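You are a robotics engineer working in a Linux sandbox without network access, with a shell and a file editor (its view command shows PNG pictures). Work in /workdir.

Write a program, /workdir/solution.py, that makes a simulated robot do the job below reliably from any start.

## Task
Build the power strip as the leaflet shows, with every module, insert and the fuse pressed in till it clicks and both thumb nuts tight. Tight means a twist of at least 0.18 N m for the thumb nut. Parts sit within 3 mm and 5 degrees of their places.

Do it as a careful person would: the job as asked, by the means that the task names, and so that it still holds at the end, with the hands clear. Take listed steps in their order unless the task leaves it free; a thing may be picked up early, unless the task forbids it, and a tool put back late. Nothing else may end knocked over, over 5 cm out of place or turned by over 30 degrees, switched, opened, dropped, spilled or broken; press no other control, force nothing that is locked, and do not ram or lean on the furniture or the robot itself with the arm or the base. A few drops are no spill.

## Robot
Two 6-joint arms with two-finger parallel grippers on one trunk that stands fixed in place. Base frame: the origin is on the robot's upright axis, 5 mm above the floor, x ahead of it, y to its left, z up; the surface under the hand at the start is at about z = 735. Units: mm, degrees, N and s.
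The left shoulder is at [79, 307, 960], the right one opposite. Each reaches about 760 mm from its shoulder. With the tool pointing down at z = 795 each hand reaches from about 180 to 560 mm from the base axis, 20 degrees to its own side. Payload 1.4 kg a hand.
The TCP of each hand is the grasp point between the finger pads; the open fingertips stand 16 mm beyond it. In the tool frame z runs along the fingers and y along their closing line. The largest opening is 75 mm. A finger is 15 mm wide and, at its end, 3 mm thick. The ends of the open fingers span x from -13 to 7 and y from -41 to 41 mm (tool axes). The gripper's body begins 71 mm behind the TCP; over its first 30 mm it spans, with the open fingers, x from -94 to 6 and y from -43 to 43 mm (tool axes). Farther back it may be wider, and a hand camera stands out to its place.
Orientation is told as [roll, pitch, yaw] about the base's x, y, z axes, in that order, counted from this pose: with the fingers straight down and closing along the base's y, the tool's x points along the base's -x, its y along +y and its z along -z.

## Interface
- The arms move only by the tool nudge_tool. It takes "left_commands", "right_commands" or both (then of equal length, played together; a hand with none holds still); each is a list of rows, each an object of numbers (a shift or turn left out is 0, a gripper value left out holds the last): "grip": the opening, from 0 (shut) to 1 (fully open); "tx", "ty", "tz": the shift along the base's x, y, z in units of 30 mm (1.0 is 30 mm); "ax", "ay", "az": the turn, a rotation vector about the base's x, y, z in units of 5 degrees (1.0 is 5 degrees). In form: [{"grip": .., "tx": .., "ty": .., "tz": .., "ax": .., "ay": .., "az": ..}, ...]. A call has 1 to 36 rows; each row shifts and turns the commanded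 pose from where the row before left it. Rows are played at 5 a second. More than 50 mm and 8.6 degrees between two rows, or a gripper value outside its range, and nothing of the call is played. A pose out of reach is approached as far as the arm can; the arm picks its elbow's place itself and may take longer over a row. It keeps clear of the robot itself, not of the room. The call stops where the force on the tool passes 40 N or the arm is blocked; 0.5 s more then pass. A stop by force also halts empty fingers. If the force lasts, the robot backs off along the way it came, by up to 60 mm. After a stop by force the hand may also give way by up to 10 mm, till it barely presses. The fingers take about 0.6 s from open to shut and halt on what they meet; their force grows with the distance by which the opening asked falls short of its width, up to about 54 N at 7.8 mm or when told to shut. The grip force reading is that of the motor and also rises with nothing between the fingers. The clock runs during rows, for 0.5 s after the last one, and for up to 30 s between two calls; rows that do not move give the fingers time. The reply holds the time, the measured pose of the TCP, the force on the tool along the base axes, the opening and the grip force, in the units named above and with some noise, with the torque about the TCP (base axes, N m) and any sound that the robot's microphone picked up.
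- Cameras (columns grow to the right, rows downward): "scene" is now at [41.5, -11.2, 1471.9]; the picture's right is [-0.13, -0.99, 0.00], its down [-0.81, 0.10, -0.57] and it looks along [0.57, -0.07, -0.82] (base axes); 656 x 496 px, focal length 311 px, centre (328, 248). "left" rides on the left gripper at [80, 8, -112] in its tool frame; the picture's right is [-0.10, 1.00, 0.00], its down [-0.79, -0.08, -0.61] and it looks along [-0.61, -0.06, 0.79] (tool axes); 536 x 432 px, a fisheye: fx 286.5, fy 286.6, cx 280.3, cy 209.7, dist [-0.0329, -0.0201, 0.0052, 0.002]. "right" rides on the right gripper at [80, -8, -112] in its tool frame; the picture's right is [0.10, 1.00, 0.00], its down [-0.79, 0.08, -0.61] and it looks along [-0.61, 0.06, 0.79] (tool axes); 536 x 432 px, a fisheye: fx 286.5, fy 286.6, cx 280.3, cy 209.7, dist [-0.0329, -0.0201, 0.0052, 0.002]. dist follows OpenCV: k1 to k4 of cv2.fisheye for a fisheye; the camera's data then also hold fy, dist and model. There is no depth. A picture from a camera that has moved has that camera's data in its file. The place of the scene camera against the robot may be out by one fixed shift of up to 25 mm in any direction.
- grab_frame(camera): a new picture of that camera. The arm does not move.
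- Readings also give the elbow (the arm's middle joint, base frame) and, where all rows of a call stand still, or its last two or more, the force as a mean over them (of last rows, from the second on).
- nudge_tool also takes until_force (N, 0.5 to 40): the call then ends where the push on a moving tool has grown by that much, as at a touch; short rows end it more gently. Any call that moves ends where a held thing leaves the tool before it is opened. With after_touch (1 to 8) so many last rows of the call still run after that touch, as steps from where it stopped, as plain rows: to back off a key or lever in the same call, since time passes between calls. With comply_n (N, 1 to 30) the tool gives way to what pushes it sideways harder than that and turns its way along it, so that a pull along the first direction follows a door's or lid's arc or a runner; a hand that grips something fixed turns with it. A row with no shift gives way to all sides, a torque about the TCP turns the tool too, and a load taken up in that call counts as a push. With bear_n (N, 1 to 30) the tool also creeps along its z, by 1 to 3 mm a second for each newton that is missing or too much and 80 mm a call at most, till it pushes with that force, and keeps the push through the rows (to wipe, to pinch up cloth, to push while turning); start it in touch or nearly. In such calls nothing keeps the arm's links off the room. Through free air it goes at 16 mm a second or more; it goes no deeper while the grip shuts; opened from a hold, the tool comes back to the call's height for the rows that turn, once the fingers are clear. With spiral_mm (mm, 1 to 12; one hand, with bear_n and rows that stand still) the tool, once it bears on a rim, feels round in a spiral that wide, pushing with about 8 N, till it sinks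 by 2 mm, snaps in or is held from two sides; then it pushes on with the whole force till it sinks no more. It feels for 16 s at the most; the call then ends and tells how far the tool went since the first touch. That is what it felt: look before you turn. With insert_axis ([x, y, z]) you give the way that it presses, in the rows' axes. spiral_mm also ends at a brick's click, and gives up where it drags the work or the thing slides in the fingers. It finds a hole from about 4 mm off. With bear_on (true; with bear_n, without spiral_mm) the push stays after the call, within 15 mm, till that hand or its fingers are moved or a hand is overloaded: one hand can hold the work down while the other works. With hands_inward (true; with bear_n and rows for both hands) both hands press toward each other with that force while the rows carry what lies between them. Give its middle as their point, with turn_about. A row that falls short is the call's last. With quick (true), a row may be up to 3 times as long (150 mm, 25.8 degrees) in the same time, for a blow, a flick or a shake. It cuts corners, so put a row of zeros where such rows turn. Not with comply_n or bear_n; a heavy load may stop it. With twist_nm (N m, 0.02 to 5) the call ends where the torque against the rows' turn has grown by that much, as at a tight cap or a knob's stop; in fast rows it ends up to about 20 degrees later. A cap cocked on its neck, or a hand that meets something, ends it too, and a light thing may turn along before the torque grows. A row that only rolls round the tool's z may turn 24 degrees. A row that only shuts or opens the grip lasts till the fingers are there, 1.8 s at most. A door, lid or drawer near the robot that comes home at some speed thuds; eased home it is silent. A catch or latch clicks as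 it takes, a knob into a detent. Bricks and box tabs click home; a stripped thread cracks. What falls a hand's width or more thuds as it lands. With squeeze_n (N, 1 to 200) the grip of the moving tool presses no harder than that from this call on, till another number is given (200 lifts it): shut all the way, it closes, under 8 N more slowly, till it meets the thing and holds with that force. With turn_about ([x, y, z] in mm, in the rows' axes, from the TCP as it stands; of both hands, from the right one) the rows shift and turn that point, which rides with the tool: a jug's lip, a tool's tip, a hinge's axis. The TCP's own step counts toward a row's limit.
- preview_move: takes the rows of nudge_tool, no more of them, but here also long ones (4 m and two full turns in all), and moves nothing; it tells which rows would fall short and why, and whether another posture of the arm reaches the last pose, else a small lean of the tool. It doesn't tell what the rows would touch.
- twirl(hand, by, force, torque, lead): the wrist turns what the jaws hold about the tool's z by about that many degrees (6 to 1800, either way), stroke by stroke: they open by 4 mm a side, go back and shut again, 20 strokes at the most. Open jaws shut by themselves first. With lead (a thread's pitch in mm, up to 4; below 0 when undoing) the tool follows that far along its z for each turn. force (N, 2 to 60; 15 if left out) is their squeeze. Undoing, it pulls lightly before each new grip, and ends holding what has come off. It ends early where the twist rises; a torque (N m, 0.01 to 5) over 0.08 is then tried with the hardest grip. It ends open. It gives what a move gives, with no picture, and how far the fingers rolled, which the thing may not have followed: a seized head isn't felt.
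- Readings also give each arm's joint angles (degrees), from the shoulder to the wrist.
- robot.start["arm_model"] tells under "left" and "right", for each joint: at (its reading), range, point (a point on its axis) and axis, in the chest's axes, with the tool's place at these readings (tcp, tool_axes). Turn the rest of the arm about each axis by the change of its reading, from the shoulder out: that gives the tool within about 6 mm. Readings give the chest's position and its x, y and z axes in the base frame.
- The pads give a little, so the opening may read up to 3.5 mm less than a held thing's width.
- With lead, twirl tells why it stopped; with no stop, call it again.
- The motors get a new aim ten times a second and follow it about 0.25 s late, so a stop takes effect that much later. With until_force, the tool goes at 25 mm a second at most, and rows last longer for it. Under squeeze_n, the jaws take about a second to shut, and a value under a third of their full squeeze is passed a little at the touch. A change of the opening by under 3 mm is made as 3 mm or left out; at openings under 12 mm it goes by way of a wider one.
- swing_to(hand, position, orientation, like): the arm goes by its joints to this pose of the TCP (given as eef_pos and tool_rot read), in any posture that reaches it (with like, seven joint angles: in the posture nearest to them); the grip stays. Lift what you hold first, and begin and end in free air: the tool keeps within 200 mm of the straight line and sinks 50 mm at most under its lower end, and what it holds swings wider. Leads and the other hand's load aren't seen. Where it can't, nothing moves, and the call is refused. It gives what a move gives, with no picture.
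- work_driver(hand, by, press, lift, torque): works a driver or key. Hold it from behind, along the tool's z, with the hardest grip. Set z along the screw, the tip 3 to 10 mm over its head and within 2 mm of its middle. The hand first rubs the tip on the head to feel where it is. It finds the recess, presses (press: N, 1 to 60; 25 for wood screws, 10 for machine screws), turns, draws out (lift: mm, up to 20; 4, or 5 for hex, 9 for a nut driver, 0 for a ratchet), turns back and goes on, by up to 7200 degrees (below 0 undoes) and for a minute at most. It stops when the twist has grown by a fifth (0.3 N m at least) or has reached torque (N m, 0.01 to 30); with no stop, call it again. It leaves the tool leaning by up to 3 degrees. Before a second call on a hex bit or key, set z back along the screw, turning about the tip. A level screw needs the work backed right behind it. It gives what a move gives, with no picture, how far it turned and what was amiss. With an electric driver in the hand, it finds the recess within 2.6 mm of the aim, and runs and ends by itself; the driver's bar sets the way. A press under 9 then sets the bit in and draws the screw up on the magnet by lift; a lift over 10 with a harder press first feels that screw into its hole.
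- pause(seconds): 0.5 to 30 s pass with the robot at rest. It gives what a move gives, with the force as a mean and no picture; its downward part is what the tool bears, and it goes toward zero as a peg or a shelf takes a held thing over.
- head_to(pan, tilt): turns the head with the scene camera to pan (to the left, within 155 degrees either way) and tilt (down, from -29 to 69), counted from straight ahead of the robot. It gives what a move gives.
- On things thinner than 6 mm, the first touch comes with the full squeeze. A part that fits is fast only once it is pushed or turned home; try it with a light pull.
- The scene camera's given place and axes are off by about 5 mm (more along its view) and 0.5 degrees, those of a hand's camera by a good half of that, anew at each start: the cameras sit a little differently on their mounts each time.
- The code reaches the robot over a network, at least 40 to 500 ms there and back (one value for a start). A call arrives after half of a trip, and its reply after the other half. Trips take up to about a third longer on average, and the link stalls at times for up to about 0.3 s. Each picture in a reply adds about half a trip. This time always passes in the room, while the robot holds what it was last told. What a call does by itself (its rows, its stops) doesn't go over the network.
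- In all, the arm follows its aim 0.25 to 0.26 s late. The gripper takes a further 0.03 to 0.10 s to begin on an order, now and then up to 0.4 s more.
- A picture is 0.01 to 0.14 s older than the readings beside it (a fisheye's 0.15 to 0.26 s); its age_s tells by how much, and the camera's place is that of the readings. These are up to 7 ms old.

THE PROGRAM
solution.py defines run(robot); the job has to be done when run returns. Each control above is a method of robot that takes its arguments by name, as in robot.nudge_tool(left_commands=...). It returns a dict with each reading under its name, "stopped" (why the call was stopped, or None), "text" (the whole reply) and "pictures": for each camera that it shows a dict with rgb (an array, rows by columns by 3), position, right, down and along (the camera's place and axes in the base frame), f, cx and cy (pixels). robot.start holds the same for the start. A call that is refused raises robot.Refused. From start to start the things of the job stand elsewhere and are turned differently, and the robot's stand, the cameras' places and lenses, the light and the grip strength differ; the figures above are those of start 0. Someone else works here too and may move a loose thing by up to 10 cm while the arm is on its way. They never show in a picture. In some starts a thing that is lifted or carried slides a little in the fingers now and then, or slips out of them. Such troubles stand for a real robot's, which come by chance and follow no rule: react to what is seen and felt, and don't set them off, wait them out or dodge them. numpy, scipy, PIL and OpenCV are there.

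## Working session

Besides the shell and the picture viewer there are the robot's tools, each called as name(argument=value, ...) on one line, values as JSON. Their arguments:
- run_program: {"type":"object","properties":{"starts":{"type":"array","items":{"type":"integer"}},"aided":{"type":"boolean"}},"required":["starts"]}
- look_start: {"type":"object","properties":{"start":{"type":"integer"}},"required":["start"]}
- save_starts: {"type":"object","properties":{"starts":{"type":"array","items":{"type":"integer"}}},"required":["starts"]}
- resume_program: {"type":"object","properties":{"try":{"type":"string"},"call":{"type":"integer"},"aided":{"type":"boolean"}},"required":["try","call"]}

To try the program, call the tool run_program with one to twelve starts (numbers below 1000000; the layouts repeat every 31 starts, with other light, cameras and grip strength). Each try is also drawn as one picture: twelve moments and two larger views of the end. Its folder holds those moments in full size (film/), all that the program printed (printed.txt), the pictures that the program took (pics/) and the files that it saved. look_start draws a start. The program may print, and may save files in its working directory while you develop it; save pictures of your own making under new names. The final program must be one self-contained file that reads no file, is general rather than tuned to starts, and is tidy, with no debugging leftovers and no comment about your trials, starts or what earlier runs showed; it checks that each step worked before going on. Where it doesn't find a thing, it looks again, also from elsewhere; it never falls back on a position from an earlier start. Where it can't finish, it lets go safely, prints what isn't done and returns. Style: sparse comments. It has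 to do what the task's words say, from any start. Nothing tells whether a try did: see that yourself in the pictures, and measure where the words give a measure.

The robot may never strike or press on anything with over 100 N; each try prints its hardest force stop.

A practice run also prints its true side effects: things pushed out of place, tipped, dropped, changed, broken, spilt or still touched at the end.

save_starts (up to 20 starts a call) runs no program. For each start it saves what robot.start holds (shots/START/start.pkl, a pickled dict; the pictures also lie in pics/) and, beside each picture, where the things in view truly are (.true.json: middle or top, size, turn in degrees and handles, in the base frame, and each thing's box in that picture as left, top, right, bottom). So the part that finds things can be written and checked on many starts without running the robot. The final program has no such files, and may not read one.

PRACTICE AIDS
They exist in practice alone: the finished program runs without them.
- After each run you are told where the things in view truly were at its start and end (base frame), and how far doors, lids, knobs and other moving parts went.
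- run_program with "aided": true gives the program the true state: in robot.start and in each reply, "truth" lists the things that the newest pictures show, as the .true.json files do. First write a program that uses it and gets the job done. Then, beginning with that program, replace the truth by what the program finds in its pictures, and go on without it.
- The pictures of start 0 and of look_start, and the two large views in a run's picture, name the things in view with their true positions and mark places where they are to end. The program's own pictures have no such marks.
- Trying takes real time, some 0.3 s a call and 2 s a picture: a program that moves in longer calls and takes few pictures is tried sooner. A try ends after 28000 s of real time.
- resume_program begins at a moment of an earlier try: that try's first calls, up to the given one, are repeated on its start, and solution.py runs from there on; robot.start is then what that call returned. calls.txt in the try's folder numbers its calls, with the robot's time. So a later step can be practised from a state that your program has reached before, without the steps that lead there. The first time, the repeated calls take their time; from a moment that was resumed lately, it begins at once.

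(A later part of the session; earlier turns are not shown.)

```bash
cd /workdir && cat src/f_belief.py
```

```text
# ---------------------------------------------------------------- what is known, as one Kalman filter

# What sets an arm's true joint angles apart from its readings, each with its usual value and deviation.
FLAWS = {
    "zeros": (0, [2, 0.5, 0.5, 3.5, 2.2, 2]),
    "base": ([0, 0, 0, 0, -0.7, 0], [4, 3, 3.5, 0.3, 0.25, 0.5]),
    "cap": (8.6, [0.6]),    # the most by which the base's flaw shows in a joint
    "flex": ([0.04, 0.035, 0.03, 0.32, 0.45, 0.45], [0.02, 0.015, 0.015, 0.1, 0.12, 0.15]),     # degrees per N m
    "play": ([0.17, 0.09, 0.09, 0.08, 0.12, 0.04], [0.03] * 6),
    "drift": (0, [0.45, 0.45, 0.45, 0.08, 0.08, 0.08]),
    "mount": (0, [2.5, 2.5, 2.5, 0.3, 0.3, 0.3]),
}
OFFSETTING = np.zeros((6, 6))   # the base's flaw tends to make up for the zeros
OFFSETTING[[0, 2, 1, 5, 5], [3, 3, 4, 4, 0]] = 3.6, -1, 1.3, 0.3, -1
SLIDE = np.array([2, 0.1, 2, 0.3, 4, 0.3])     # the ways in which a part can move between the fingers
LYING = np.array([3, 3, 0.02, 0.02, 0.02, 3])  # on the table
LEANING = np.array([3, 3, 6, 7, 7, 6])         # and on other things


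@dataclass(eq=False)
class Part:
    kind: str
    local: np.ndarray = None    # pose on its carrier
    carrier: object = None      # an arm, another part, or None for the table
    slots: slice = None
    unsure: bool = False        # it may lie the other way round
    fallen: bool = False        # it may lean on something


class Belief:
    """Estimates the arms' flaws, the cameras' mounts, the table's height, the kit's scale and the parts' poses."""

    def __init__(self, start, arms):
        self.x, self.P, self.parts = np.zeros(0), np.zeros((0, 0)), []
        self.slots = {"table": self.add([10], 738), "scale": self.add([0.05], 1), "scene": self.add([14] * 3 + [0.5] * 3)}
        self.mounts, self.postures = {}, {arm: arm.q for arm in arms}
        for arm in arms:
            self.mounts[arm] = inv(arm.pose) @ View.given_pose(start["pictures"][arm.name])
            self.slots[arm] = {name: self.add(sigmas, usual) for name, (usual, sigmas) in FLAWS.items()}

    def add(self, sigmas, values=0):
        first = len(self.x)
        self.x = np.r_[self.x, np.zeros(len(sigmas)) + values]
        self.P = block_diag(self.P, np.diag(np.square(sigmas)))
        return slice(first, len(self.x))

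    @property
    def table(self):
        return self.x[self.slots["table"]][0]

    @property
    def scale(self):
        return self.x[self.slots["scale"]][0]

    def error(self, arm, q, ahead=0):
        """How far the true joint angles lie from readings, with the aims so far ahead; and the terms that make it up."""
        zeros, base, cap, flex, play = (self.x[slots] for slots in list(self.slots[arm].values())[:5])
        load = weight(arm.side, q) - SPRING * ahead
        slack = np.tanh(load / 0.15)
        J = jacobian(arm.side, q, np.zeros(3))
        lever = shoulder(arm.side) - frames(arm.side, q)[-1][..., :3, 3]
        J[..., :3, :] += np.radians(np.cross(J[..., 3:, :], lever[..., None], axis=-2))
        gain = np.linalg.inv(J)
        bend = gain @ (base + OFFSETTING @ zeros)
        share = np.minimum(1, cap / np.abs(bend).max(-1, keepdims=True))
        return zeros + share * bend + flex * load + play * slack, (gain, bend, share, load, slack)

    def tool(self, arm, q=None, ahead=0):
        """A tool's true pose and its derivatives by the state: now, or at other readings."""
        q, ahead = (arm.q, arm.aim - arm.q) if q is None else (q, ahead)
        error, (gain, bend, share, load, slack) = self.error(arm, q, ahead)
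        j = np.abs(bend).argmax()
        capped = (share < 1) * bend[:, None] / bend[j]
        gain = share * (gain - capped * gain[j])
        slots, J, joints = self.slots[arm], np.zeros((6, len(self.x))), jacobian(arm.side, q + error, np.zeros(3))
        effects = np.eye(6) + gain @ OFFSETTING, gain, capped * np.sign(bend[j]), np.diag(load), np.diag(slack)
        for name, slope in zip(FLAWS, effects):
            J[:, slots[name]] = joints @ slope
        J[:, slots["drift"]] = np.eye(6)
        return moved(frames(arm.side, q + error)[-1], self.x[slots["drift"]]), J

    def joints(self, arm, goal, ahead=0):
        """The readings at which the tool truly has this pose."""
        return self.readings(arm, inverse(arm.side, moved(goal, -self.x[self.slots[arm]["drift"]])), ahead)

    def readings(self, arm, true, ahead=0, rounds=6):
        q = true
        for _ in range(rounds):
            q = true - self.error(arm, np.clip(q, LOWEST, HIGHEST), ahead)[0]
        return q

    def camera(self, view):
        if view.arm is None:
            J = np.zeros((6, len(self.x)))
            J[:, self.slots["scene"]] = np.eye(6)
            return moved(view.given, self.x[self.slots["scene"]]), J
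        (tool, J), slots = self.tool(view.arm), self.slots[view.arm]["mount"]
        pose = tool @ moved(self.mounts[view.arm], self.x[slots])
        J = carried(J, tool[:3, 3], pose[:3, 3])
        J[:, slots] = np.kron(np.eye(2), tool[:3, :3])
        return pose, J

    def base(self, carrier):
        """A carrier's pose, its derivatives, and along which axes places on it grow with the kit's scale."""
        if isinstance(carrier, Arm):
            return *self.tool(carrier), np.zeros(3)
        if carrier is not None:
            return *self.place(carrier), np.ones(3)
        J = np.zeros((6, len(self.x)))
        J[2, self.slots["table"]] = 1
        return shift(0, 0, self.table), J, UP

    def place(self, part):
        base, J, grows = self.base(part.carrier)
        reach = part.local[:3, 3] * grows
        pose = base @ shift(reach * (self.scale - 1)) @ part.local
        J = carried(J, base[:3, 3], pose[:3, 3])
        J[:3, self.slots["scale"]] += (base[:3, :3] @ reach)[:, None]
        if part.slots:
            J[:, part.slots] = np.kron(np.eye(2), base[:3, :3])
        return pose, J

    def pose(self, part):
        return self.place(part)[0]

    def body(self, part):
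        solids = finger_solids(part.carrier.gap) if part.kind == "fingers" else SHAPES[part.kind]
        return Body(solids, self.pose(part), 1.0 if part.kind in UNSCALED else self.scale)

    def bodies(self, *without):
        return [self.body(part) for part in self.parts if part not in without]

    def occupied(self, kind, pose):
        """Whether a part with this pose would lie just where one of the small parts is."""
        middles = [middle_of(part.kind, self.scale, self.pose(part)) for part in self.parts if extent(part.kind).max() < 100]
        return any(norm(middle - middle_of(kind, self.scale, pose)) < extent(kind).min() / 2 for middle in middles)

    def flat(self, part):
        """Whether a part is taken to lie on the table alone."""
        return self.P[part.slots, part.slots][2, 2] < 2 * LYING[2] ** 2

    def assembly(self, part):
        """A part's body with all that it carries, and the bodies of everything else."""
        body, riders = self.body(part), [each for each in self.parts if each.carrier is part]
        body.riders = [self.body(each) for each in riders]
        return body, self.bodies(part, *riders)

    def put(self, part, carrier, pose, sigmas):
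        """Starts a part's estimate afresh at a pose in the room; the doubts are along the carrier's axes."""
        if part.slots is None:
            part.slots = self.add(sigmas)
        if part not in self.parts:
            self.parts.append(part)
        base, _, grows = self.base(carrier)
        part.carrier, part.local = carrier, inv(base) @ pose
        part.local[:3, 3] /= 1 + grows * (self.scale - 1)
        self.P[part.slots], self.P[:, part.slots] = 0, 0
        self.P[part.slots, part.slots] = np.diag(np.square(sigmas))

    def forget(self, part):
        self.parts = [each for each in self.parts if each is not part]

    def age(self, arm):
        """What the arm's model leaves unexplained changes as the arm moves on, most of all when it is stretched."""
        slots, kept = self.slots[arm]["drift"], np.exp(-np.sqrt(np.abs(arm.q - self.postures[arm]).max() / 60))
        gain, bend = self.error(arm, arm.q)[1][:2]
        stretch = np.clip((np.abs(bend) + 5 * norm(gain[:, :3], axis=1)).max() / FLAWS["cap"][0] - 0.8, 0, 1)
        self.x[slots] *= kept
        self.P[slots] *= kept
        self.P[:, slots] *= kept
        self.P[slots, slots] += np.diag(FLAWS["drift"][1] + stretch * np.array([5, 5, 1.5, 0, 0, 0.4])) ** 2 * (1 - kept ** 2)
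        self.postures[arm] = arm.q

    def orient(self, view):
        """Brings a view's pose up to date and gives its derivatives."""
        view.pose, J = self.camera(view)
        view.screens = [self.body(Part("fingers", np.eye(4), view.arm))] if view.arm else []
        return J

    def expect(self, view, part):
        """The derivatives of where a part seems to be in a view."""
        Jc, (pose, J) = self.orient(view), self.place(part)
        H = J - carried(Jc, view.eye, pose[:3, 3])
        if part.kind == "fingers":
            view.screens = []
        if part.kind not in UNSCALED:
            H[:3, self.slots["scale"]] -= (pose[:3, 3] - view.eye)[:, None] / self.scale
        return H

    def measure(self, view, part, least, doubts=()):
        """Fits a part where it is expected and, if this share of its edges is there, learns from the fit.

        Unless it fits well, the doubts are added, and stay if they make it fit clearly better."""
        H, (body, others), best = self.expect(view, part), self.assembly(part), None
        ray = np.r_[body.pose[:3, 3] - view.eye, 0, 0, 0] * 0.3 / np.ptp(body.bounds(), axis=0).max()    # sizes are a little off
        plenty, fewest = (0.86, 150) if part.kind == "channel" else (least + 0.1, 15)
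        for factor, handicap in ((0, 0), (1, 0.05), (4, 0.08)):
            P = self.P.copy()
            for slots, sigmas in doubts:
                P[slots, slots] += np.diag(sigmas) ** 2 * factor ** 2
            S = H @ P @ H.T + np.diag([0.05] * 3 + [0.02] * 3) ** 2 + np.outer(ray, ray)
            fit = locate(view, body, S, others)
            step = offset(body.pose, fit.pose)
            score = fit.share - handicap - (step @ np.linalg.solve(S, step) > 40)
            if not best or score > best[0]:
                best = score, fit, P, S, step
            end_on = part.carrier is view.arm and fit.expected < 25    # so few edges would fit almost any tilt
            if score > (least if end_on else plenty) or not doubts or fit.expected < fewest:
                break
        score, fit, P, S, step = best
        fit.good = score >= least
        if fit.good:
            link = P @ H.T
            self.x += link @ np.linalg.solve(S, step)
            P -= link @ np.linalg.solve(np.eye(6) + fit.info @ S, fit.info) @ link.T
            self.P = (P + P.T) / 2
            for each in self.parts:
                each.local, self.x[each.slots] = moved(each.local, self.x[each.slots]), 0
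        return fit

    def anchor(self, view, channel, least=0.66):
        """Learns from the channel, even if it has been shoved or the arm is far off. Each part on it blurs the fit."""
        doubts = [(self.slots[view.arm][name], factor * np.array(FLAWS[name][1]))
                  for name, factor in (("zeros", 0.05), ("base", 0.12), ("drift", 4))]
        least -= 0.01 * sum(part.carrier is channel for part in self.parts)
        return self.measure(view, channel, least, [*doubts, (channel.slots, [2, 2, 0, 0, 0, 0.7])])

    def verify(self, view, part):
        """Learns from a part, even if it has slid a little."""
        lying = [(part.slots, LYING), (self.slots[view.arm]["drift"], [0.7, 0.7, 1.5, 0, 0, 0])]
        return self.measure(view, part, 0.62, {view.arm: [(part.slots, SLIDE)], None: lying}.get(part.carrier, ()))

    def review(self, view, part, again=True):
        """Turns a loose part another way round if it then fits better; gives by how much the best way wins."""
        self.orient(view)
        body, others = self.assembly(part)
        if part.kind in MODULES and not part.unsure and body.pose[:3, 2] @ unit(view.eye - body.pose[:3, 3]) < 0.3:
            return 0    # all sides but its face look alike
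        flat, poses = self.flat(part), lookalikes(part.kind, self.scale, body.pose, part.unsure)

        def laid(pose):
            return resting(part.kind, self.scale, pose, self.table) if flat else pose

        fits = [refine(view, body.at(laid(pose)), stiffness([3, 3, 1, 0.3, 0.3, 2]), others, (4, 2)) if flat
                else locate(view, body.at(pose), np.diag(2 * LEANING) ** 2, others) for pose in poses]
        *_, second, best = sorted([Fit(None, 99), *fits], key=lambda fit: fit.merit)
        if best.merit > fits[0].merit + 2 + 0.03 * min(best.expected, 120) and best.share > 0.6:
            self.put(part, None, laid(best.pose), LYING if flat else LEANING / 2)
            self.measure(view, part, 0.6)
            if again:
                return self.review(view, part, False)
        return best.merit - second.merit
```

```bash
cd /workdir && cat src/d_vision.py
```

```text
# ---------------------------------------------------------------- vision

OPPONENT = np.array([[0.33, 0.34, 0.33], [0.6, -0.6, 0.0], [0.3, 0.3, -0.6]], np.float32)


def sample(image, uv):
    flat = np.nan_to_num(uv.reshape(-1, 2), nan=-9).astype(np.float32)
    padded = np.resize(flat, (len(flat) // 1024 + 1, 1024, 2))
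    out = cv2.remap(image, padded, None, cv2.INTER_LINEAR, borderMode=cv2.BORDER_REPLICATE)
    return out.reshape((-1,) + image.shape[2:])[:len(flat)].reshape(uv.shape[:-1] + image.shape[2:])


class View:
    """A picture with its lens, the camera's pose and the bodies known to stand in the way."""

    def __init__(self, picture, arm=None):
        self.rgb = np.asarray(picture["rgb"], np.float32)
        self.focal = np.array([picture["f"], picture.get("fy", picture["f"])])
        self.centre = np.array([picture["cx"], picture["cy"]]) - 0.5
        self.dist = picture.get("dist")
        self.arm, self.screens = arm, []
        self.pose = self.given = self.given_pose(picture)
        self.tones = cv2.GaussianBlur(self.rgb @ OPPONENT.T, (0, 0), 0.7)

    @staticmethod
    def given_pose(picture):
        pose = shift(picture["position"])
        pose[:3, :3] = Rotation.from_matrix(np.c_[picture["right"], picture["down"], picture["along"]]).as_matrix()
        return pose

    @property
    def eye(self):
        return self.pose[:3, 3]

    def bend(self, theta):
        return 1 + np.polyval(np.r_[self.dist[::-1], 0], theta * theta)

    def project(self, points):
        p = apply(inv(self.pose), points)
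        if self.dist is None:
            return p[..., :2] / np.maximum(p[..., 2:], 1) * self.focal + self.centre
        r = np.hypot(p[..., 0], p[..., 1]) + 1e-9
        theta = np.minimum(np.arctan2(r, p[..., 2]), 1.5)
        return p[..., :2] * (theta * self.bend(theta) / r)[..., None] * self.focal + self.centre

    def rays(self, uv):
        p = (np.asarray(uv, float) - self.centre) / self.focal
        r = norm(p, axis=-1, keepdims=True) + 1e-9
        theta = np.arctan(r)
        for _ in range(0 if self.dist is None else 6):
            theta = r / self.bend(theta)
        return np.concatenate([p / r * np.sin(theta), np.cos(theta)], -1) @ self.pose[:3, :3].T

    def on_plane(self, uv, z):
        rays = self.rays(uv)
        return self.eye + rays * (z - self.eye[2]) / np.minimum(rays[..., 2:], -1e-3)

    def shows(self, uv, border=5):
        inside = ((uv > border) & (uv < np.array(self.rgb.shape[1::-1]) - 1 - border)).all(-1)
        if self.dist is not None:
            inside &= norm((uv - self.centre) / self.focal, axis=-1) < 0.99 - border / self.focal[0]
        return inside


class Outline:
    """The edges of a body that a view should show, with the step of colour expected across each."""

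    def __init__(self, view, body, others=(), pitch=3.0):
        lo, hi = body.bounds()
        nearest = np.clip(apply(inv(body.pose), view.eye), lo, hi)
        distance = norm(apply(body.pose, nearest) - view.eye) + 15
        spacing = pitch * distance / view.focal[0]
        points, tangents = body.edges(view.eye, spacing)
        uv, across = self.lay(view, body.pose, points, tangents)
        apart = norm(view.project(apply(body.pose, points + spacing * tangents)) - uv, axis=1) / pitch
        keep = view.shows(uv) & (np.diff(np.cumsum(np.minimum(1.3 * apart, 1)) // 1, prepend=0) > 0)
        points, tangents, uv, across = points[keep], tangents[keep], uv[keep], across[keep]
        reach = norm(apply(body.pose, points) - view.eye, axis=1)
        steps = np.array([0, -0.4, 0.4, -2.0, 2.0, -5.0, 5.0])
        rays = view.rays(uv + steps[:, None, None] * across).reshape(-1, 3)
        depth, normal, paint, owner = (a.reshape((7, len(uv)) + a.shape[1:])
                                       for a in cast([body, *others, *view.screens], view.eye, rays))
        depth = np.minimum(depth, 1e4)
        tone = PAINT_RGB[paint] * (0.8 + 0.2 * normal[..., 2:]) @ OPPONENT.T

        def differ(i, j):
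            return (paint[i] != paint[j]) | ((normal[i] * normal[j]).sum(1) < 0.7)

        step, wide = tone[2] - tone[1], tone[4] - tone[3]
        strong = np.minimum(norm(wide, axis=1), norm(step, axis=1)) > 0.165 * (tone[1] + tone[2])[:, 0]
        shaded = (paint[1] == paint[2]) & (paint[1] != METAL) & (np.abs(normal[1, :, 2] - normal[2, :, 2]) > 0.7)
        shaded &= reach > 210    # nearer things lie in the hand's shadow
        cliff = np.abs(depth[1] - depth[2]) > 0.08 * reach
        keep = (depth[0] > reach - 0.6) & (differ(1, 2) | cliff) & ~((paint == FINGER) & (owner > 0)).any(0)
        keep &= norm(tone[3] - tone[1], axis=1) + norm(tone[4] - tone[2], axis=1) < 0.7 * norm(step, axis=1) + 8
        keep &= strong | ~(differ(1, 3) | differ(2, 4))
        self.points, self.tangents = points[keep], tangents[keep]
        self.expected = (unit(step) * (strong | shaded)[:, None])[keep]
        self.faintest = np.where(strong, 2.0, 1.0)[keep]
        murky = (paint[1:3] == SOOTY[:, None, None]).any(1).all(0)
        self.weight = np.where(murky, 0.3, np.where(strong, 1.0, 0.45))[keep]
        if body.solids is SHAPES["cover"]:      # its long rails don't tell where it ends
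            self.weight *= np.where(np.abs(self.tangents[:, 0]) < 0.99, 2.5, 0.8)
        if body.solids is SHAPES["fuse module"]:    # on the channel, little but its hole stands out
            self.weight *= np.where(norm(self.points - MODULE_H * body.scale * UP, axis=1) < 8, 5, 1)
        self.slack = np.hypot(0.8, 0.45 * view.focal[0] / reach)[keep]

    @staticmethod
    def lay(view, pose, points, tangents):
        uv = view.project(apply(pose, points))
        along = unit(view.project(apply(pose, points + 0.2 * tangents)) - uv)
        return uv, along[..., ::-1] * [1, -1]

    def profile(self, view, uv, across, steps):
        """Edge strength (about 1 is the faintest that counts) at so many pixels beside each point."""
        spots = uv[:, None] + steps[:, None] * across[:, None]
        along, d = across[:, None, ::-1] * [1.2, -1.2], 0.7 * across[:, None]
        before, after = (sum(sample(view.tones, spots + k * along + s * d) for k in (-1, 0, 1)) / 3 for s in (-1, 1))
        strength = norm(after - before, axis=-1)
        agreement = ((after - before) * self.expected[:, None]).sum(-1)
        known = self.expected.any(1)[:, None]
        strength = np.where(known, np.clip(2 * agreement, 0, strength), strength)
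        level = (after + before)[..., 0].mean(1, keepdims=True) / 2
        return strength / ((1.2 + 0.008 * level) * self.faintest[:, None])

    def match(self, view, pose, radius):
        """For each point: its place and normal in the picture, how far off the edge is, and how clear."""
        uv, across = self.lay(view, pose, self.points, self.tangents)
        steps = np.arange(-radius - 0.5, radius + 0.51, 0.5)
        s = self.profile(view, uv, across, steps)
        a, b, c = s[:, :-2], s[:, 1:-1], s[:, 2:]
        merit = np.where((b >= a) & (b > c), b / (b + 3), 0) * np.exp(-0.6 * (steps[1:-1] / radius) ** 2)
        i, j = np.arange(len(uv)), merit.argmax(1)
        a, b, c = a[i, j], b[i, j], c[i, j]
        gap = steps[j + 1] + 0.25 * (a - c) / np.minimum(a - 2 * b + c, -1e-6)
        clear = np.where(merit[i, j] > 0, np.clip(b - 0.6, 0, 1.2) / 1.2, 0)
        return uv, across, np.where(clear > 0, gap, 0), clear


@dataclass
class Fit:
    pose: np.ndarray
    expected: float = 0.0       # how many edge points should show
    count: float = 0.0          # how many were found
    info: np.ndarray = None     # inverse covariance of a step of the pose, from the picture alone
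    good: bool = False
    colour: float = 0.0

    @property
    def share(self):
        return self.count / max(self.expected, 12)

    @property
    def merit(self):
        return self.count - 0.7 * (self.expected - self.count)


def stiffness(sigmas, axes=None):
    """Inverse covariance of a step, from deviations along and about the given axes."""
    B = np.kron(np.eye(2), np.eye(3) if axes is None else axes[:3, :3])
    return B @ np.diag(1 / np.square(np.asarray(sigmas, float))) @ B.T


def refine(view, body, prior, others=(), radii=(5, 3, 2), anchor=None):
    """Moves a body until its edges lie on those of the picture; the prior ties it to the anchor pose."""
    pose, anchor = body.pose, body.pose if anchor is None else anchor
    fit = Fit(pose)
    for radius in radii:
        outline = Outline(view, body.at(pose), others)
        if len(outline.points) < 6:
            return Fit(pose)
        trust = min(1.0, 30 / outline.weight.sum())
        for _ in range(2):
            uv, across, gap, clear = outline.match(view, pose, radius)
            goal = uv + across * gap[:, None]
            for tolerance in (0.5 * radius, 0.3 * radius, 0.2 * radius):
                world = apply(pose, outline.points)
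                here = view.project(world)
                miss = ((goal - here) * across).sum(1)
                pull = np.stack([((view.project(world + 0.1 * e) - here) * across).sum(1) * 10 for e in np.eye(3)], 1)
                J = np.c_[pull, np.radians(np.cross(world - pose[:3, 3], pull))]
                w = trust * outline.weight * clear / (1 + (miss / tolerance) ** 2) ** 2
                info = J.T @ (J * w[:, None])
                pose = moved(pose, np.linalg.solve(info + prior, J.T @ (w * miss) + prior @ offset(pose, anchor)))
        fit = Fit(pose, outline.weight.sum(), outline.weight @ (clear * (np.abs(miss) < outline.slack)), info)
    return fit


def sweep(view, body, span, others=(), heights=(0,), turns=(0,), grain=2.2):
    """Slides a body over a square of places, in steps of so many pixels; gives the best pose and its score."""
    outline = Outline(view, body, others, pitch=4.0)
    if len(outline.points) < 8:
        return body.pose, 0.0
    pick = np.linspace(0, len(outline.points) - 1, min(len(outline.points), 120)).astype(int)
    expected, weight, known = outline.expected[pick], outline.weight[pick], outline.expected[pick].any(1)
    middle = np.median(apply(body.pose, outline.points[pick]), axis=0)
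    step = max(grain * norm(middle - view.eye) / view.focal[0], span / 14)
    line = np.arange(-int(span / step), int(span / step) + 1) * step
    shifts = np.array([(x, y, z) for x in line for y in line for z in heights], np.float32)
    reach = 0.8 * step * view.focal[0] / norm(middle - view.eye)
    best = body.pose, 0.0
    for a in turns:
        pose = moved(body.pose, np.array([0, 0, 0, 0, 0, a]), middle)
        _, across = outline.lay(view, pose, outline.points[pick], outline.tangents[pick])
        uv = view.project(apply(pose, outline.points[pick]) + shifts[:, None])
        before, after = sample(view.tones, uv - reach * across), sample(view.tones, uv + reach * across)
        strength = norm(after - before, axis=-1)
        strength = np.where(known, np.clip(2 * ((after - before) * expected).sum(-1), 0, strength), strength)
        strength /= (3 + 0.012 * (after + before)[..., 0]) * outline.faintest[pick] ** 1.6
        score = (strength ** 2 / (1 + strength ** 2) * view.shows(uv, 3)) @ weight / weight.sum()
        if score.max() > best[1]:
            best = shift(shifts[score.argmax()]) @ pose, score.max()
    return best


def locate(view, body, spread, others):
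    """The best fit of a body whose pose is known with this covariance."""
    outline = Outline(view, body, others)
    if outline.weight.sum() < 8:
        return Fit(body.pose)
    middle = np.median(apply(body.pose, outline.points), axis=0)
    lever = carried(np.eye(6), body.pose[:3, 3], middle)
    doubt = np.sqrt(np.diag(lever @ spread @ lever.T))
    pixels = doubt[:3].max() * view.focal[0] / norm(middle - view.eye)

    def from_(start, radii):
        return refine(view, body.at(start), np.linalg.inv(spread), others, radii, body.pose)

    fits = [from_(body.pose, (5, 3, 2) if pixels > 1.2 else (3, 2))]
    if pixels > 2.5 and fits[0].share < 0.9:
        heights, turns = (np.array([0, -1.5, 1.5])[:1 + 2 * (d > small)] * d for d, small in ((doubt[2], 4), (doubt[5], 1)))
        fits.append(from_(sweep(view, body, 3 * doubt[:3].max(), others, heights, turns)[0], (7, 5, 3, 2)))
        for hop in np.random.default_rng(0).multivariate_normal(np.zeros(6), spread, 2 + 4 * (pixels > 6)):
            best = max(fits, key=lambda fit: fit.merit)
            fits.append(from_(moved(best.pose, hop * min(3 / pixels, 0.7)), (7, 4, 3, 2)))
    return max(fits, key=lambda fit: fit.merit)
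```

```bash
cd /workdir && cat src/k_job.py
```

```text
# ---------------------------------------------------------------- handling

ROUGH, FINE = np.array([1.2, 1.2, 1.3, 2, 2, 2]), np.array([0.5, 0.5, 1.5, 1, 1, 0.8])
GRIPPED = np.array([0.7, 0.3, 0.7, 0.6, 1.2, 0.6])  # how far a part may be off between the fingers


class Handling(Scout):
    """Takes parts up, puts them down and regrasps them."""

    def planner(self, *without):
        return Planner(self.belief, self.arms, self.relief(*without))

    def look(self, arm, *parts):
        """Takes a picture and learns from the channel and these parts; gives the fit of each."""
        view = self.picture(arm)
        return [self.belief.anchor(view, self.channel)] + [self.belief.verify(view, part) for part in parts]

    def face_channel(self, arm, *parts):
        if not self.look(arm, *parts)[0].good:
            raise Trouble("the channel isn't where it should be")

    def rise(self, arm, height=HOVER, **options):
        self.glide(arm, raised(self.tool(arm), height), rest=4, **options)

    def approach(self, part, arm, hold, gap):
        """Hovers over a tool pose that is given in a loose part's frame; gives that pose after a fresh look."""
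        planned = self.belief.pose(part) @ hold
        self.banned.append((arm, planned))
        self.travel(arm, raised(planned, HOVER), gap=gap, rest=4)
        self.confirm(self.picture(arm), part)
        tool = self.belief.pose(part) @ hold
        if np.abs(offset(planned, tool)).max() > 12:
            self.banned.pop()
            raise Trouble(f"the {part.kind} lies otherwise than planned")
        return tool

    def take(self, part, move):
        arm, belief = move.arm, self.belief
        tool = self.approach(part, arm, move.grasp, move.width + SPARE)
        back = unit(UP - tool[2, 1] * tool[:3, 1])
        self.glide(arm, shift(20 * back) @ tool)
        self.settle(arm, tool, ROUGH, shift(0, 0, 12), 3, back)
        arm.play(gap=0, rest=4)
        if abs(arm.gap + 0.65 - move.width - 1.5 * part.fallen) > 2 + move.skew / 2 + 1.5 * part.fallen:
            if arm.gap < 4:
                self.lose(part)
            raise Trouble(f"the fingers missed the {part.kind}")
        tool, ideal = self.tool(arm), inv(move.grasp)
        error = offset(np.eye(4), inv(tool) @ belief.pose(part) @ move.grasp) * [1, 0, 1, 0, 1, 0]
        belief.put(part, arm, tool @ moved(np.eye(4), error) @ ideal, GRIPPED * (1 + move.skew / 3))
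        if not self.lift(part, HOVER + 15):
            raise Trouble(f"the {part.kind} is stuck in the channel")

    def lift(self, part, height):
        """Raises a held part and gives whether it has come free. If the channel comes up with it, it is left there."""
        arm, tool = part.carrier, self.tool(part.carrier)
        if (np.abs(inv(self.belief.pose(self.channel)) @ self.belief.pose(part))[:2, 3] < [190, 10]).all():
            self.rise(arm, 25)
            if arm.force[2] < -5.5 or arm.force[2] < -3 and not self.look(arm)[0].good:
                self.glide(arm, tool)
                self.let_go(part, 7, self.channel)
                return False
        self.glide(arm, raised(tool, height), rest=4)
        return True

    def carry(self, part, pose, tolerances, back=UP):
        arm, tool = part.carrier, pose @ inv(part.local)
        self.glide(arm, shift(20 * back) @ tool)
        self.settle(arm, tool, tolerances, part.local, 2, back)

    def let_go(self, part, spare, onto=None):
        arm = part.carrier
        arm.relax()
        self.belief.put(part, onto, self.belief.pose(part), [1, 1, 1.5, 1.5, 1.5, 2])
        arm.play(gap=arm.gap + spare, rest=3)
        self.rise(arm)

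    def put_down(self, part, pose):
        arm = part.carrier
        self.travel(arm, raised(pose, HOVER) @ inv(part.local), rest=4)
        self.look(arm, part)
        self.carry(part, raised(pose, 5), ROUGH * [3, 3, 2, 1, 1, 1])
        if self.belief.pose(part)[2, 3] > pose[2, 3] + 11 and not part.fallen:
            self.ground[norm(GRID[..., :2] - pose[:2, 3], axis=-1) < 25] = Relief.CLUTTER
            part.fallen = True      # it may as well have toppled between the fingers
            raise Trouble(f"something is in the way of the {part.kind}")
        self.glide(arm, raised(pose, -2) @ inv(part.local), 2)
        self.let_go(part, SPARE)
        self.belief.put(part, None, shift(*self.belief.pose(part)[:2, 3] - pose[:2, 3], 0) @ pose, LYING)
        if part.fallen:     # lying in the open, it is best made out afresh
            self.lose(part)
        else:
            self.confirm(self.picture(arm), part)

    def fetch(self, kind, goals, force):
        """Gets a part of this kind into a hand, held so that it can go to a goal; gives the part and that goal."""
        for _ in range(8):
            while len(self.known(kind)) < KIT[kind]:
                self.seek(kind, [])
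            loose = [part for part in self.known(kind) if not part.carrier]
            loose = [part for part in loose if norm((self.belief.pose(part) - goals[0][0])[:2, 3]) < 70] or loose
            for part in loose:
                self.inspect(part)
            plans = [(self.planner(part).first_move(part, goals, force, self.banned), part) for part in loose]
            move, part = min(plans, key=lambda plan: plan[0].cost)
            doubtful = self.clutter(self.belief.pose(part)[:3, 3], extent(kind).max() / 2 + 28)
            if move.cost < np.inf:
                self.take(part, move)
                if move.final:
                    return part, move.target
                self.put_down(part, move.target)
            elif doubtful.any():    # that may well be the part itself or its shadow
                self.ground[doubtful] = Relief.VOID
            else:
                self.draw_near(part)
        raise Trouble(f"the {kind} can't be turned the right way")

    def easiest(self, planner, tools, width, force, extra):
        """The cost, arm and tool pose of the best of some tool poses."""
        costs = np.array([planner.effort(arm, tools, width, force) for arm in self.arms]) + extra
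        for arm, tool in self.banned:
            costs[self.arms.index(arm)] += 2 * alike(tools, tool)
        return costs.min(), self.arms[costs.min(1).argmin()], tools[costs.min(0).argmin()]

    def fingertips(self, planner, point, force):
        """The best way to set shut fingertips on a point."""
        leans = [turn(1, tilt) @ DOWN @ turn(2, roll) for tilt in range(0, 76, 8) for roll in (0, 90, 180, 270)]
        tools = (shift(point) @ YAWS[:, None] @ leans).reshape(-1, 4, 4)
        lowest = np.clip(-40 * tools[:, 2, :2], [-6, -2.5], [7, 2.5])
        tools = tools @ shift(-np.c_[lowest, np.full(len(tools), 16)])
        return self.easiest(planner, tools, -SPARE, force, 4 * (1 + tools[:, 2, 2]))

    def draw_channel(self):
        """Pulls the channel nearer by a stud if its bays lie at the edge of reach; gives whether it has."""
        belief, channel = self.belief, self.channel
        riders = [part for part in belief.parts if part.carrier is channel]
        stud, pull = self.planner(channel, *riders).best_pull(belief.pose(channel))
        holds = (shift(stud, 0, 34) @ YAWS[:, None] @ turn(1, range(-64, 65, 8)) @ DOWN @ shift(0, 0, -9)).reshape(-1, 4, 4)
        cost, arm, tool = self.easiest(self.planner(), belief.pose(channel) @ holds, 16, 0, 0)
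        if not pull or cost == np.inf:
            return False
        hold = inv(belief.pose(channel)) @ tool
        self.banned.append((arm, tool))
        self.travel(arm, raised(tool, HOVER), gap=32, rest=4)
        self.face_channel(arm)
        start = belief.pose(channel)
        self.glide(arm, raised(start @ hold, 20))
        self.settle(arm, start @ hold, 2 * ROUGH, shift(0, 0, 12), 2)
        arm.play(gap=0, rest=4)
        if not 3 < arm.gap < 8:
            raise Trouble("the fingers missed the stud")
        tool, way = self.tool(arm), unit((swung(start, stud, pull) - start)[:3, 3])
        for lead in range(10, pull + 50, 10):
            self.bear(arm, [shift(lead * way) @ tool], 12 * UP, way)
            come = (self.tool(arm) - tool)[:3, 3] @ way
            if come > pull - 5:
                break
        belief.put(channel, None, swung(start, stud, come), 2 * LYING)
        arm.relax()
        arm.play(gap=32, rest=3)
        self.rise(arm)
        self.face_channel(arm)
        return True

    def draw_near(self, part):
        """Slides a part that can't be grasped into easier reach, with shut fingertips over its far edge or on its top."""
        belief, relief = self.belief, self.relief(part)
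        middle, steps = middle_of(part.kind, belief.scale, belief.pose(part)), np.arange(0, 81, 10)[:, None]

        def worth(way):
            cells, end = relief.cell(middle + steps[2:] * way * 1.3), middle + steps[-1] * way
            height = relief.maps[cells][-1, 0] - belief.table
            astray = Relief.VOID <= height < 0 or height > 60   # near the table's edge or behind a board
            return min(relief.room[cells].min(), 40) - np.hypot(end[0] - 400, abs(end[1]) - 220) / 2 - 50 * astray

        way = max(YAWS[:, :3, 0], key=worth)
        corners = apply(belief.pose(part), belief.body(part).corners()) - middle
        top, planner = middle + corners[:, 2].max() * UP, self.planner(part)
        rear = (corners @ way).min() * way * (part.kind != "cover")     # the cover is hooked inside its frame
        hooking = self.fingertips(planner, top + rear - 8 * way - 7 * UP, 0)
        dragging = self.fingertips(planner, top + 0.6 * rear * (part.kind not in MODULES) + 4 * UP, 0)    # small parts roll
        (cost, arm, tool), force = (hooking, 0) if hooking[0] < dragging[0] + 5 else (dragging, 4)
        if cost == np.inf:
            raise Trouble(f"no hand can reach the {part.kind}")
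        tool = self.approach(part, arm, inv(belief.pose(part)) @ tool, PEEP)
        self.glide(arm, raised(tool, 16), gap=0)
        self.settle(arm, tool, 2 * ROUGH, shift(0, 0, 16), 2)
        self.lose(part)
        self.traces[part.kind] += 60 * way
        for tools in ([tool], shift(steps * way) @ tool):
            self.bear(arm, tools, 16 * UP, -force * UP)
        arm.relax()
        self.rise(arm)

    def recover(self):
        """Gets the hands empty and clear after a trouble."""
        for arm in set(self.arms) - self.parked:
            part = self.load(arm)
            if part and arm.gap < 4:
                self.lose(part)
            arm.relax()
            arm.play(gap=0 if self.load(arm) or arm.gap < 4 else arm.gap + 6, rest=3, squeeze_n=200)
            if self.load(arm):
                self.lift(part, HOVER)
            else:
                self.rise(arm)
        if self.channel in self.belief.parts:
            self.check_channel()
        for part in filter(None, map(self.load, self.arms)):
            planner, arm = self.planner(part), part.carrier
            stages, costs = planner.stages(part.kind, rests(part.kind, self.belief.scale))
            costs = np.minimum(costs, 20) + np.minimum(planner.effort(arm, stages @ inv(part.local), arm.gap), 60)
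            costs += (3 if part.kind == "fuse" else 12) * (1 - stages[:, 2, 2]) ** 2
            self.put_down(part, stages[costs.argmin()])


# ---------------------------------------------------------------- the job

SEATED = np.array([0.5, 0.4, 1.2, 0.4, 0.4, 0.4])   # how far a part may be off in its seat
WIGGLE = np.array([(0, 0, 0), (1, 0, 1), (-1, 0, -1), (0, 1, 0), (0, -1, 0), (0, 0, 0)])     # along x and y, about z
NUT_TWIST = 0.3     # N m, well over what counts as tight, as the reading is rough


@dataclass(eq=False)
class Seat:
    """A part's place on the channel. The other heights count from there."""
    kind: str
    x: float
    z: float
    rim: float          # where the part first meets a rim
    inside: float       # where it has surely entered
    drops: tuple        # where the fingers may leave it
    push: float         # the force with which it is put in
    slant: float = 0.0  # it comes in at this slant along the channel, to keep off its neighbour
    part: Part = None
    done: bool = False
    twists: tuple = ()  # what the twist read while a nut ran freely
    turns: float = 0.0
    snug: bool = False


def leaflet_steps():
    return ([Seat(kind, (bay - 2.5) * BAY, FLOOR, WALL_TOP - FLOOR, 7.3, (0,), 10, 0.27 * (bay > 0))
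             for bay, kind in enumerate(MODULES)]
            + [Seat("end block", side * STUD_X, FLOOR, STUD_TOP - FLOOR, 7, (0, 24), 3) for side in (-1, 1)]
            + [Seat("fuse", -2.5 * BAY, FLOOR + 16, 20, 12, (9,), 7)]
            + [Seat(kind, 2.5 * BAY + side * POCKET_X, FLOOR + 20, 16, 8, (6,), 5)
               for kind, side in (("blue insert", -1), ("yellow insert", 1))]
            + [Seat("cover", 0, 20.5, 22.6, 8, (0,), 5)]
            + [Seat("nut", side * STUD_X, 41.2, 14.4, 9.5, (6,), 4) for side in (-1, 1)])


class Assembly(Handling):
    """Carries out the leaflet's steps."""

    def __init__(self, robot):
        super().__init__(robot)
        self.seats = leaflet_steps()

    def build(self):
        self.survey()
        for seat in self.seats:
            self.persist(self.install, seat)
        self.persist(self.tighten, self.seats[-2])   # drawing down the second nut can ease the first

    def withdraw(self):
        """Ends with both hands empty and out of the way."""
        for attempt in range(3):
            with contextlib.suppress(Trouble):
                if attempt or not all(seat.done for seat in self.seats):
                    self.recover()
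                for arm in self.arms:
                    self.park(arm)
                return

    def persist(self, step, seat, attempts=12):
        self.banned, seat.done = [], False
        self.listen()
        for arm in self.arms:
            arm.berth = BERTH
        for left in reversed(range(attempts)):
            try:
                if left < attempts - 1:
                    self.recover()
                step(seat)
                seat.done = True
                return
            except Trouble as trouble:
                print(f"{seat.kind}: {trouble}")
                if not left:
                    raise

    def install(self, seat):
        if not self.occupant(seat):
            if seat.kind in set(MODULES) - self.fallen and self.draw_channel():    # a fallen one may lie on the channel
                self.draw_channel()
            self.insert(seat)
        seat.part = self.occupant(seat)
        if not seat.turns:
            self.admit(seat)
        if seat.kind == "nut":
            self.tighten(seat)
        elif (seat.kind in MODULES or self.hosts(seat)) and not self.clicked():
            self.poke(seat)

    def occupant(self, seat):
        """The part that has been left on the channel for a seat, if any."""
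        taken = [other.part for other in self.seats if other is not seat]
        return next((part for part in self.known(seat.kind) if part.carrier is self.channel and part not in taken), None)

    def hosts(self, seat):
        """The seats of the module that a fuse or an insert goes into: one or none."""
        return [other for other in self.seats[:6] if other.z < seat.z and abs(other.x - seat.x) < BAY / 3]

    def home(self, seat, like=None):
        """The pose of a part that is home in its seat, turned the way that is most like another pose."""
        base, place = self.channel, np.array([seat.x, 0, seat.z])
        for host in self.hosts(seat):
            base, place = host.part, place - [host.x, 0, host.z]
        poses = self.belief.pose(base) @ shift(place * self.belief.scale) @ twins(seat.kind)
        return poses[0 if like is None else (poses[:, :3, 0] @ like[:3, 0]).argmax()]

    def height(self, part, goal):
        return self.belief.pose(part)[2, 3] - goal[2, 3]

    def sideways(self, seat):
        return self.belief.pose(self.channel)[:3, 0] * seat.slant

    def over(self, seat, goal, height):
        """The pose of a part that is so high on its way in."""
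        return shift(self.sideways(seat) * max(height - seat.rim, 0)) @ raised(goal, height)

    def lower(self, seat, part, goal, depth):
        """Goes down, from the rim on in short steps, till the held part is stopped or is less than so high."""
        heights = np.arange(seat.rim * self.belief.scale + 17, depth - 11, -4)
        aims = self.run_up(part.carrier, [self.over(seat, goal, height) @ inv(part.local) for height in heights])
        for leg, height in zip(np.split(aims, range(10, len(aims), 2)), heights[6::2]):
            part.carrier.play(leg)
            if not depth < self.height(part, goal) < height + 4:
                break

    def press(self, part, goal, force, wiggle=WIGGLE[:1]):
        tools = raised(goal, self.height(part, goal)) @ turn(2, 3 * wiggle[:, 2]) @ inv(part.local)
        self.bear(part.carrier, tools, part.local[:3, 3], force * (0.45 * wiggle[:, :2] @ goal[:3, :2].T - UP))

    def press_home(self, part, goal, forces):
        """Presses harder and harder till there is a click; gives whether there was one."""
        with contextlib.suppress(Trouble):
            for force in forces:
                if self.clicked() or norm(part.carrier.force) > forces[-1]:
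                    break
                self.press(part, goal, force)
            part.carrier.relax()
        return self.clicked()

    def aim_at(self, seat, arm, *parts):
        """Looks at a seat from where the hand is, and at these parts."""
        self.face_channel(arm, *(host.part for host in self.hosts(seat)), *parts)

    def insert(self, seat):
        """Fetches a part and leaves it in its seat; a module is pressed home while it is held."""
        scale, module = self.belief.scale, seat in self.seats[:6]
        goals = [(raised(self.home(seat), drop * scale), 8 * rank) for rank, drop in enumerate(seat.drops)]
        part, target = self.fetch(seat.kind, goals, MOST_FORCE if module else seat.push)
        arm, rim, drop = part.carrier, seat.rim * scale, target[2, 3] - self.home(seat)[2, 3]
        self.travel(arm, self.over(seat, self.home(seat, target), rim + 50) @ inv(part.local), rest=4)
        self.aim_at(seat, arm, part)
        self.listen()
        for effort in range(4):
            self.carry(part, self.over(seat, self.home(seat, target), rim + 22), FINE, UP + self.sideways(seat))
            self.aim_at(seat, arm, part)
            goal = self.home(seat, target)
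            if self.enter(seat, part, goal, max(seat.inside * scale * (1 + effort / 15), drop * 1.125), effort):
                if module:
                    self.press_home(part, goal, np.arange(13, MOST_FORCE + 1, 3))
                elif self.height(part, goal) > drop + 4:
                    self.press(part, goal, 3)
                if not module or self.clicked() or self.height(part, goal) < 2.5 + 2 * effort:
                    return self.let_go(part, 7, self.channel)
                if not self.lift(part, rim + 15):
                    return
        raise Trouble(f"the {seat.kind} doesn't find its way in")

    def enter(self, seat, part, goal, inside, effort):
        """Pecks round the goal, with more effort wider and harder, till the held part sinks to the height that counts as inside.

        The spots spread most along the line of sight, as that is where the camera errs."""
        arm, belief = part.carrier, self.belief
        sight = turn(2, bearing((goal - self.tool(arm) @ belief.mounts[arm])[:3, 3]))[:3, :3] * [1.6, 0.75, 0]
        wiggle = WIGGLE if seat.kind in ("end block", "cover", "nut") else WIGGLE[:1]
        for peck in range(6 + 3 * effort):
            spot = shift(sight @ turn(2, 137.5 * peck + 90 * effort)[:3, 0] * (0.4 + 0.1 * effort) * np.sqrt(peck)) @ goal
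            self.lower(seat, part, spot, inside)
            height, before = self.height(part, goal), np.inf
            self.correct(arm, shift(offset(belief.pose(part), self.over(seat, spot, height))[:3]) @ self.tool(arm))
            while inside < height < before - 2.5 and not self.clicked():
                self.press(part, spot, seat.push * (1 + effort / 5), wiggle)
                height, before = self.height(part, goal), height
            if height <= inside and norm((belief.pose(part) - goal)[:2, 3]) < 6 or self.clicked():
                return True
            arm.relax()
            self.glide(arm, self.over(seat, goal, max(height, seat.rim) + 10) @ inv(part.local))
        return False

    def gauge(self, seat, view):
        """How high a part stands over its seat, as far as a view shows it there."""
        belief, part = self.belief, seat.part
        belief.anchor(view, self.channel)
        goal, others = self.home(seat, belief.pose(part)), belief.bodies(part)
        heights = np.arange(0, seat.inside + 11, 2.5)
        fits = [refine(view, belief.body(part).at(raised(goal, height)), stiffness(SEATED), others, (3, 2)) for height in heights]
        belief.put(part, self.channel, raised(goal, heights[np.argmax([fit.merit for fit in fits])]), SEATED)
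        return self.height(part, goal) if belief.measure(view, part, 0.55).good else np.inf

    def admit(self, seat):
        """Makes sure that a part has clicked or is seen far enough in its seat; if not, it counts as loose again."""
        belief, part, proud = self.belief, seat.part, 3 if seat.kind in ("end block", "cover") else seat.rim - 3.5
        height, tried = 0 if self.clicked() else np.inf, []
        for arm in set(self.arms) - self.parked if height else ():
            height, tried = self.gauge(seat, self.picture(arm)), [self.tool(arm)]
        while height > proud and len(tried) < 3:
            top = apply(self.home(seat), [extent(seat.kind) * [0.4, 0, 1]])
            height = self.gauge(seat, self.peer(top, 200, tried, directions=YAWS[:, :3, :3] @ unit([1, 0, -1.3])))
        if height > proud:
            self.unseat(seat)
            raise Trouble(f"the {seat.kind} doesn't sit in its place")
        belief.put(part, self.channel, raised(self.home(seat, belief.pose(part)), height * (height > 3)), SEATED)

    def unseat(self, seat):
        self.belief.put(seat.part, None, self.belief.pose(seat.part), [2, 2, 3, 3, 3, 3])
        seat.part = None

    def poke(self, seat):
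        """Presses a part home with shut fingertips. A module that doesn't click even so has to come out again."""
        top = apply(self.home(seat), extent(seat.kind)[2] * self.belief.scale * UP)
        cost, arm, tool = self.fingertips(self.planner(seat.part), top, MOST_FORCE)
        if cost == np.inf:
            raise Trouble(f"no hand can press the {seat.kind}")
        self.banned.append((arm, tool))
        tips = Part(seat.kind, inv(tool) @ self.home(seat), arm)
        self.travel(arm, raised(tool, HOVER), gap=PEEP, rest=4)
        self.aim_at(seat, arm)
        arm.play(gap=0, rest=2)
        self.lower(seat, tips, self.home(seat), -5)
        if not self.press_home(tips, self.home(seat), np.arange(7, MOST_FORCE + 4, 3)):
            if seat.kind in MODULES:
                self.unseat(seat)
            raise Trouble(f"the {seat.kind} doesn't click")
        self.admit(seat)
        self.rise(arm)

    def stroke(self, seat):
        """The arm and the tool poses, from a nut's seat, of the best clockwise stroke that a hand can give it."""
        planner, width = self.planner(seat.part), extent("nut")[0] * self.belief.scale
        best = 0, None, ()
        for arm, tilt in itertools.product(self.arms, range(-56, 37, 8)):
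            arc = shift(11 * UP) @ turn(2, np.arange(540, 0, -7.5)) @ turn(1, tilt) @ DOWN @ shift(0, 0, BITE - 16)
            worth = 1 / (3 + planner.effort(arm, self.home(seat) @ arc, width - 6))
            runs, count = ndimage.label(worth > 0.55 * worth.max())
            for run in range(1, count + 1):
                span = np.flatnonzero(runs == run)
                ends = span[(np.abs(arc[span, 0, 1]) < 0.85) | (seat.x < 0)]    # where open fingers are clear of the inserts
                span = np.arange(ends[0], ends[-1] + 1) if len(ends) > 4 else span[:5]
                best = max(best, (worth[span].sum(), arm, arc[span]), key=lambda way: way[0])
        if len(best[2]) < 4:
            raise Trouble("no hand can turn the nut")
        return best[1:]

    def tighten(self, seat):
        """Runs a nut down with a grip so light that it slips at the end, then twists it tight with a hard one."""
        belief, (arm, arc) = self.belief, self.stroke(seat)
        opening, turns = extent("nut")[0] * belief.scale + 11, (len(arc) - 1) * 7.5 / 360
        self.travel(arm, raised(self.home(seat) @ arc[0], HOVER), gap=opening, rest=4)
        self.aim_at(seat, arm)
        self.glide(arm, raised(self.home(seat) @ arc[0], 20))
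        for count in range(int(12 / turns)):
            tools = self.home(seat) @ arc
            self.settle(arm, tools[0], ROUGH * 1.5, shift(0, 0, 12), 2)
            if norm(((self.tool(arm) - tools[0]) @ shift(0, 0, 12))[:3, 3]) > 7:
                raise Trouble("the fingers don't get round the nut")
            path, back = (np.array([belief.joints(arm, raised(tool, height)) for tool in tools]) for height in (0, 16))
            tight = self.wring(seat, arm, path) if seat.snug or seat.turns > 9 else self.spin(seat, arm, path)
            seat.turns += turns
            arm.relax()
            arm.play(gap=opening, rest=1, squeeze_n=200)
            belief.put(seat.part, self.channel, raised(self.home(seat), max(0, 6 - seat.turns)), SEATED)
            if tight:
                return self.rise(arm)
            back = back[norm(path - arm.q, axis=1).argmin()::-1]
            arm.follow(np.r_[[arm.q], back[:1], back], rest=1)
            if count % 3 == 2:
                self.aim_at(seat, arm)
        seat.turns, seat.twists, seat.snug = 0, (), False
        raise Trouble("the nut doesn't get tight")

    def spin(self, seat, arm, path):
        """Gives a nut a whole stroke with a light grip, and notes if it resists or slips. It isn't tight after that."""
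        arm.play(gap=0, rest=1, squeeze_n=22)
        seat.snug = bool(seat.twists)
        with contextlib.suppress(Trouble):
            arm.follow(path + strain(arm.side, path, 12 * UP, -3 * UP) * (seat.turns < 1.2))
            seat.snug = len(seat.twists) > 2 and arm.twist > np.median(seat.twists) + 0.1
            seat.twists += (arm.twist,) * (len(seat.twists) < 7)
        return False

    def wring(self, seat, arm, path):
        """Turns a nut on in small steps with a hard grip; gives whether it has got tight."""
        arm.play(gap=0, rest=3)
        twists, lead = [np.median(seat.twists or 0.08)], drag(arm.side, path[0]) * np.sign(path[1] - path[0])
        for aim in np.linspace(path[:-1], path[1:], 3, axis=1)[:, 1:].reshape(-1, 6):
            arm.play([aim + lead], rest=1)
            twists.append(arm.twist)
            seat.snug = np.mean(twists[-2:]) > twists[0] + NUT_TWIST
            if seat.snug:
                break
        return seat.snug


def run(robot):
    job = Assembly(robot)
    try:
        job.build()
    except Exception as trouble:    # whatever it is, the hands still have to let go
        print(f"Giving up: {trouble}")
    job.withdraw()
    undone = [seat.kind for seat in job.seats if not seat.done]
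    print("Not done: " + ", ".join(undone) if undone else "The power strip is built.")
```

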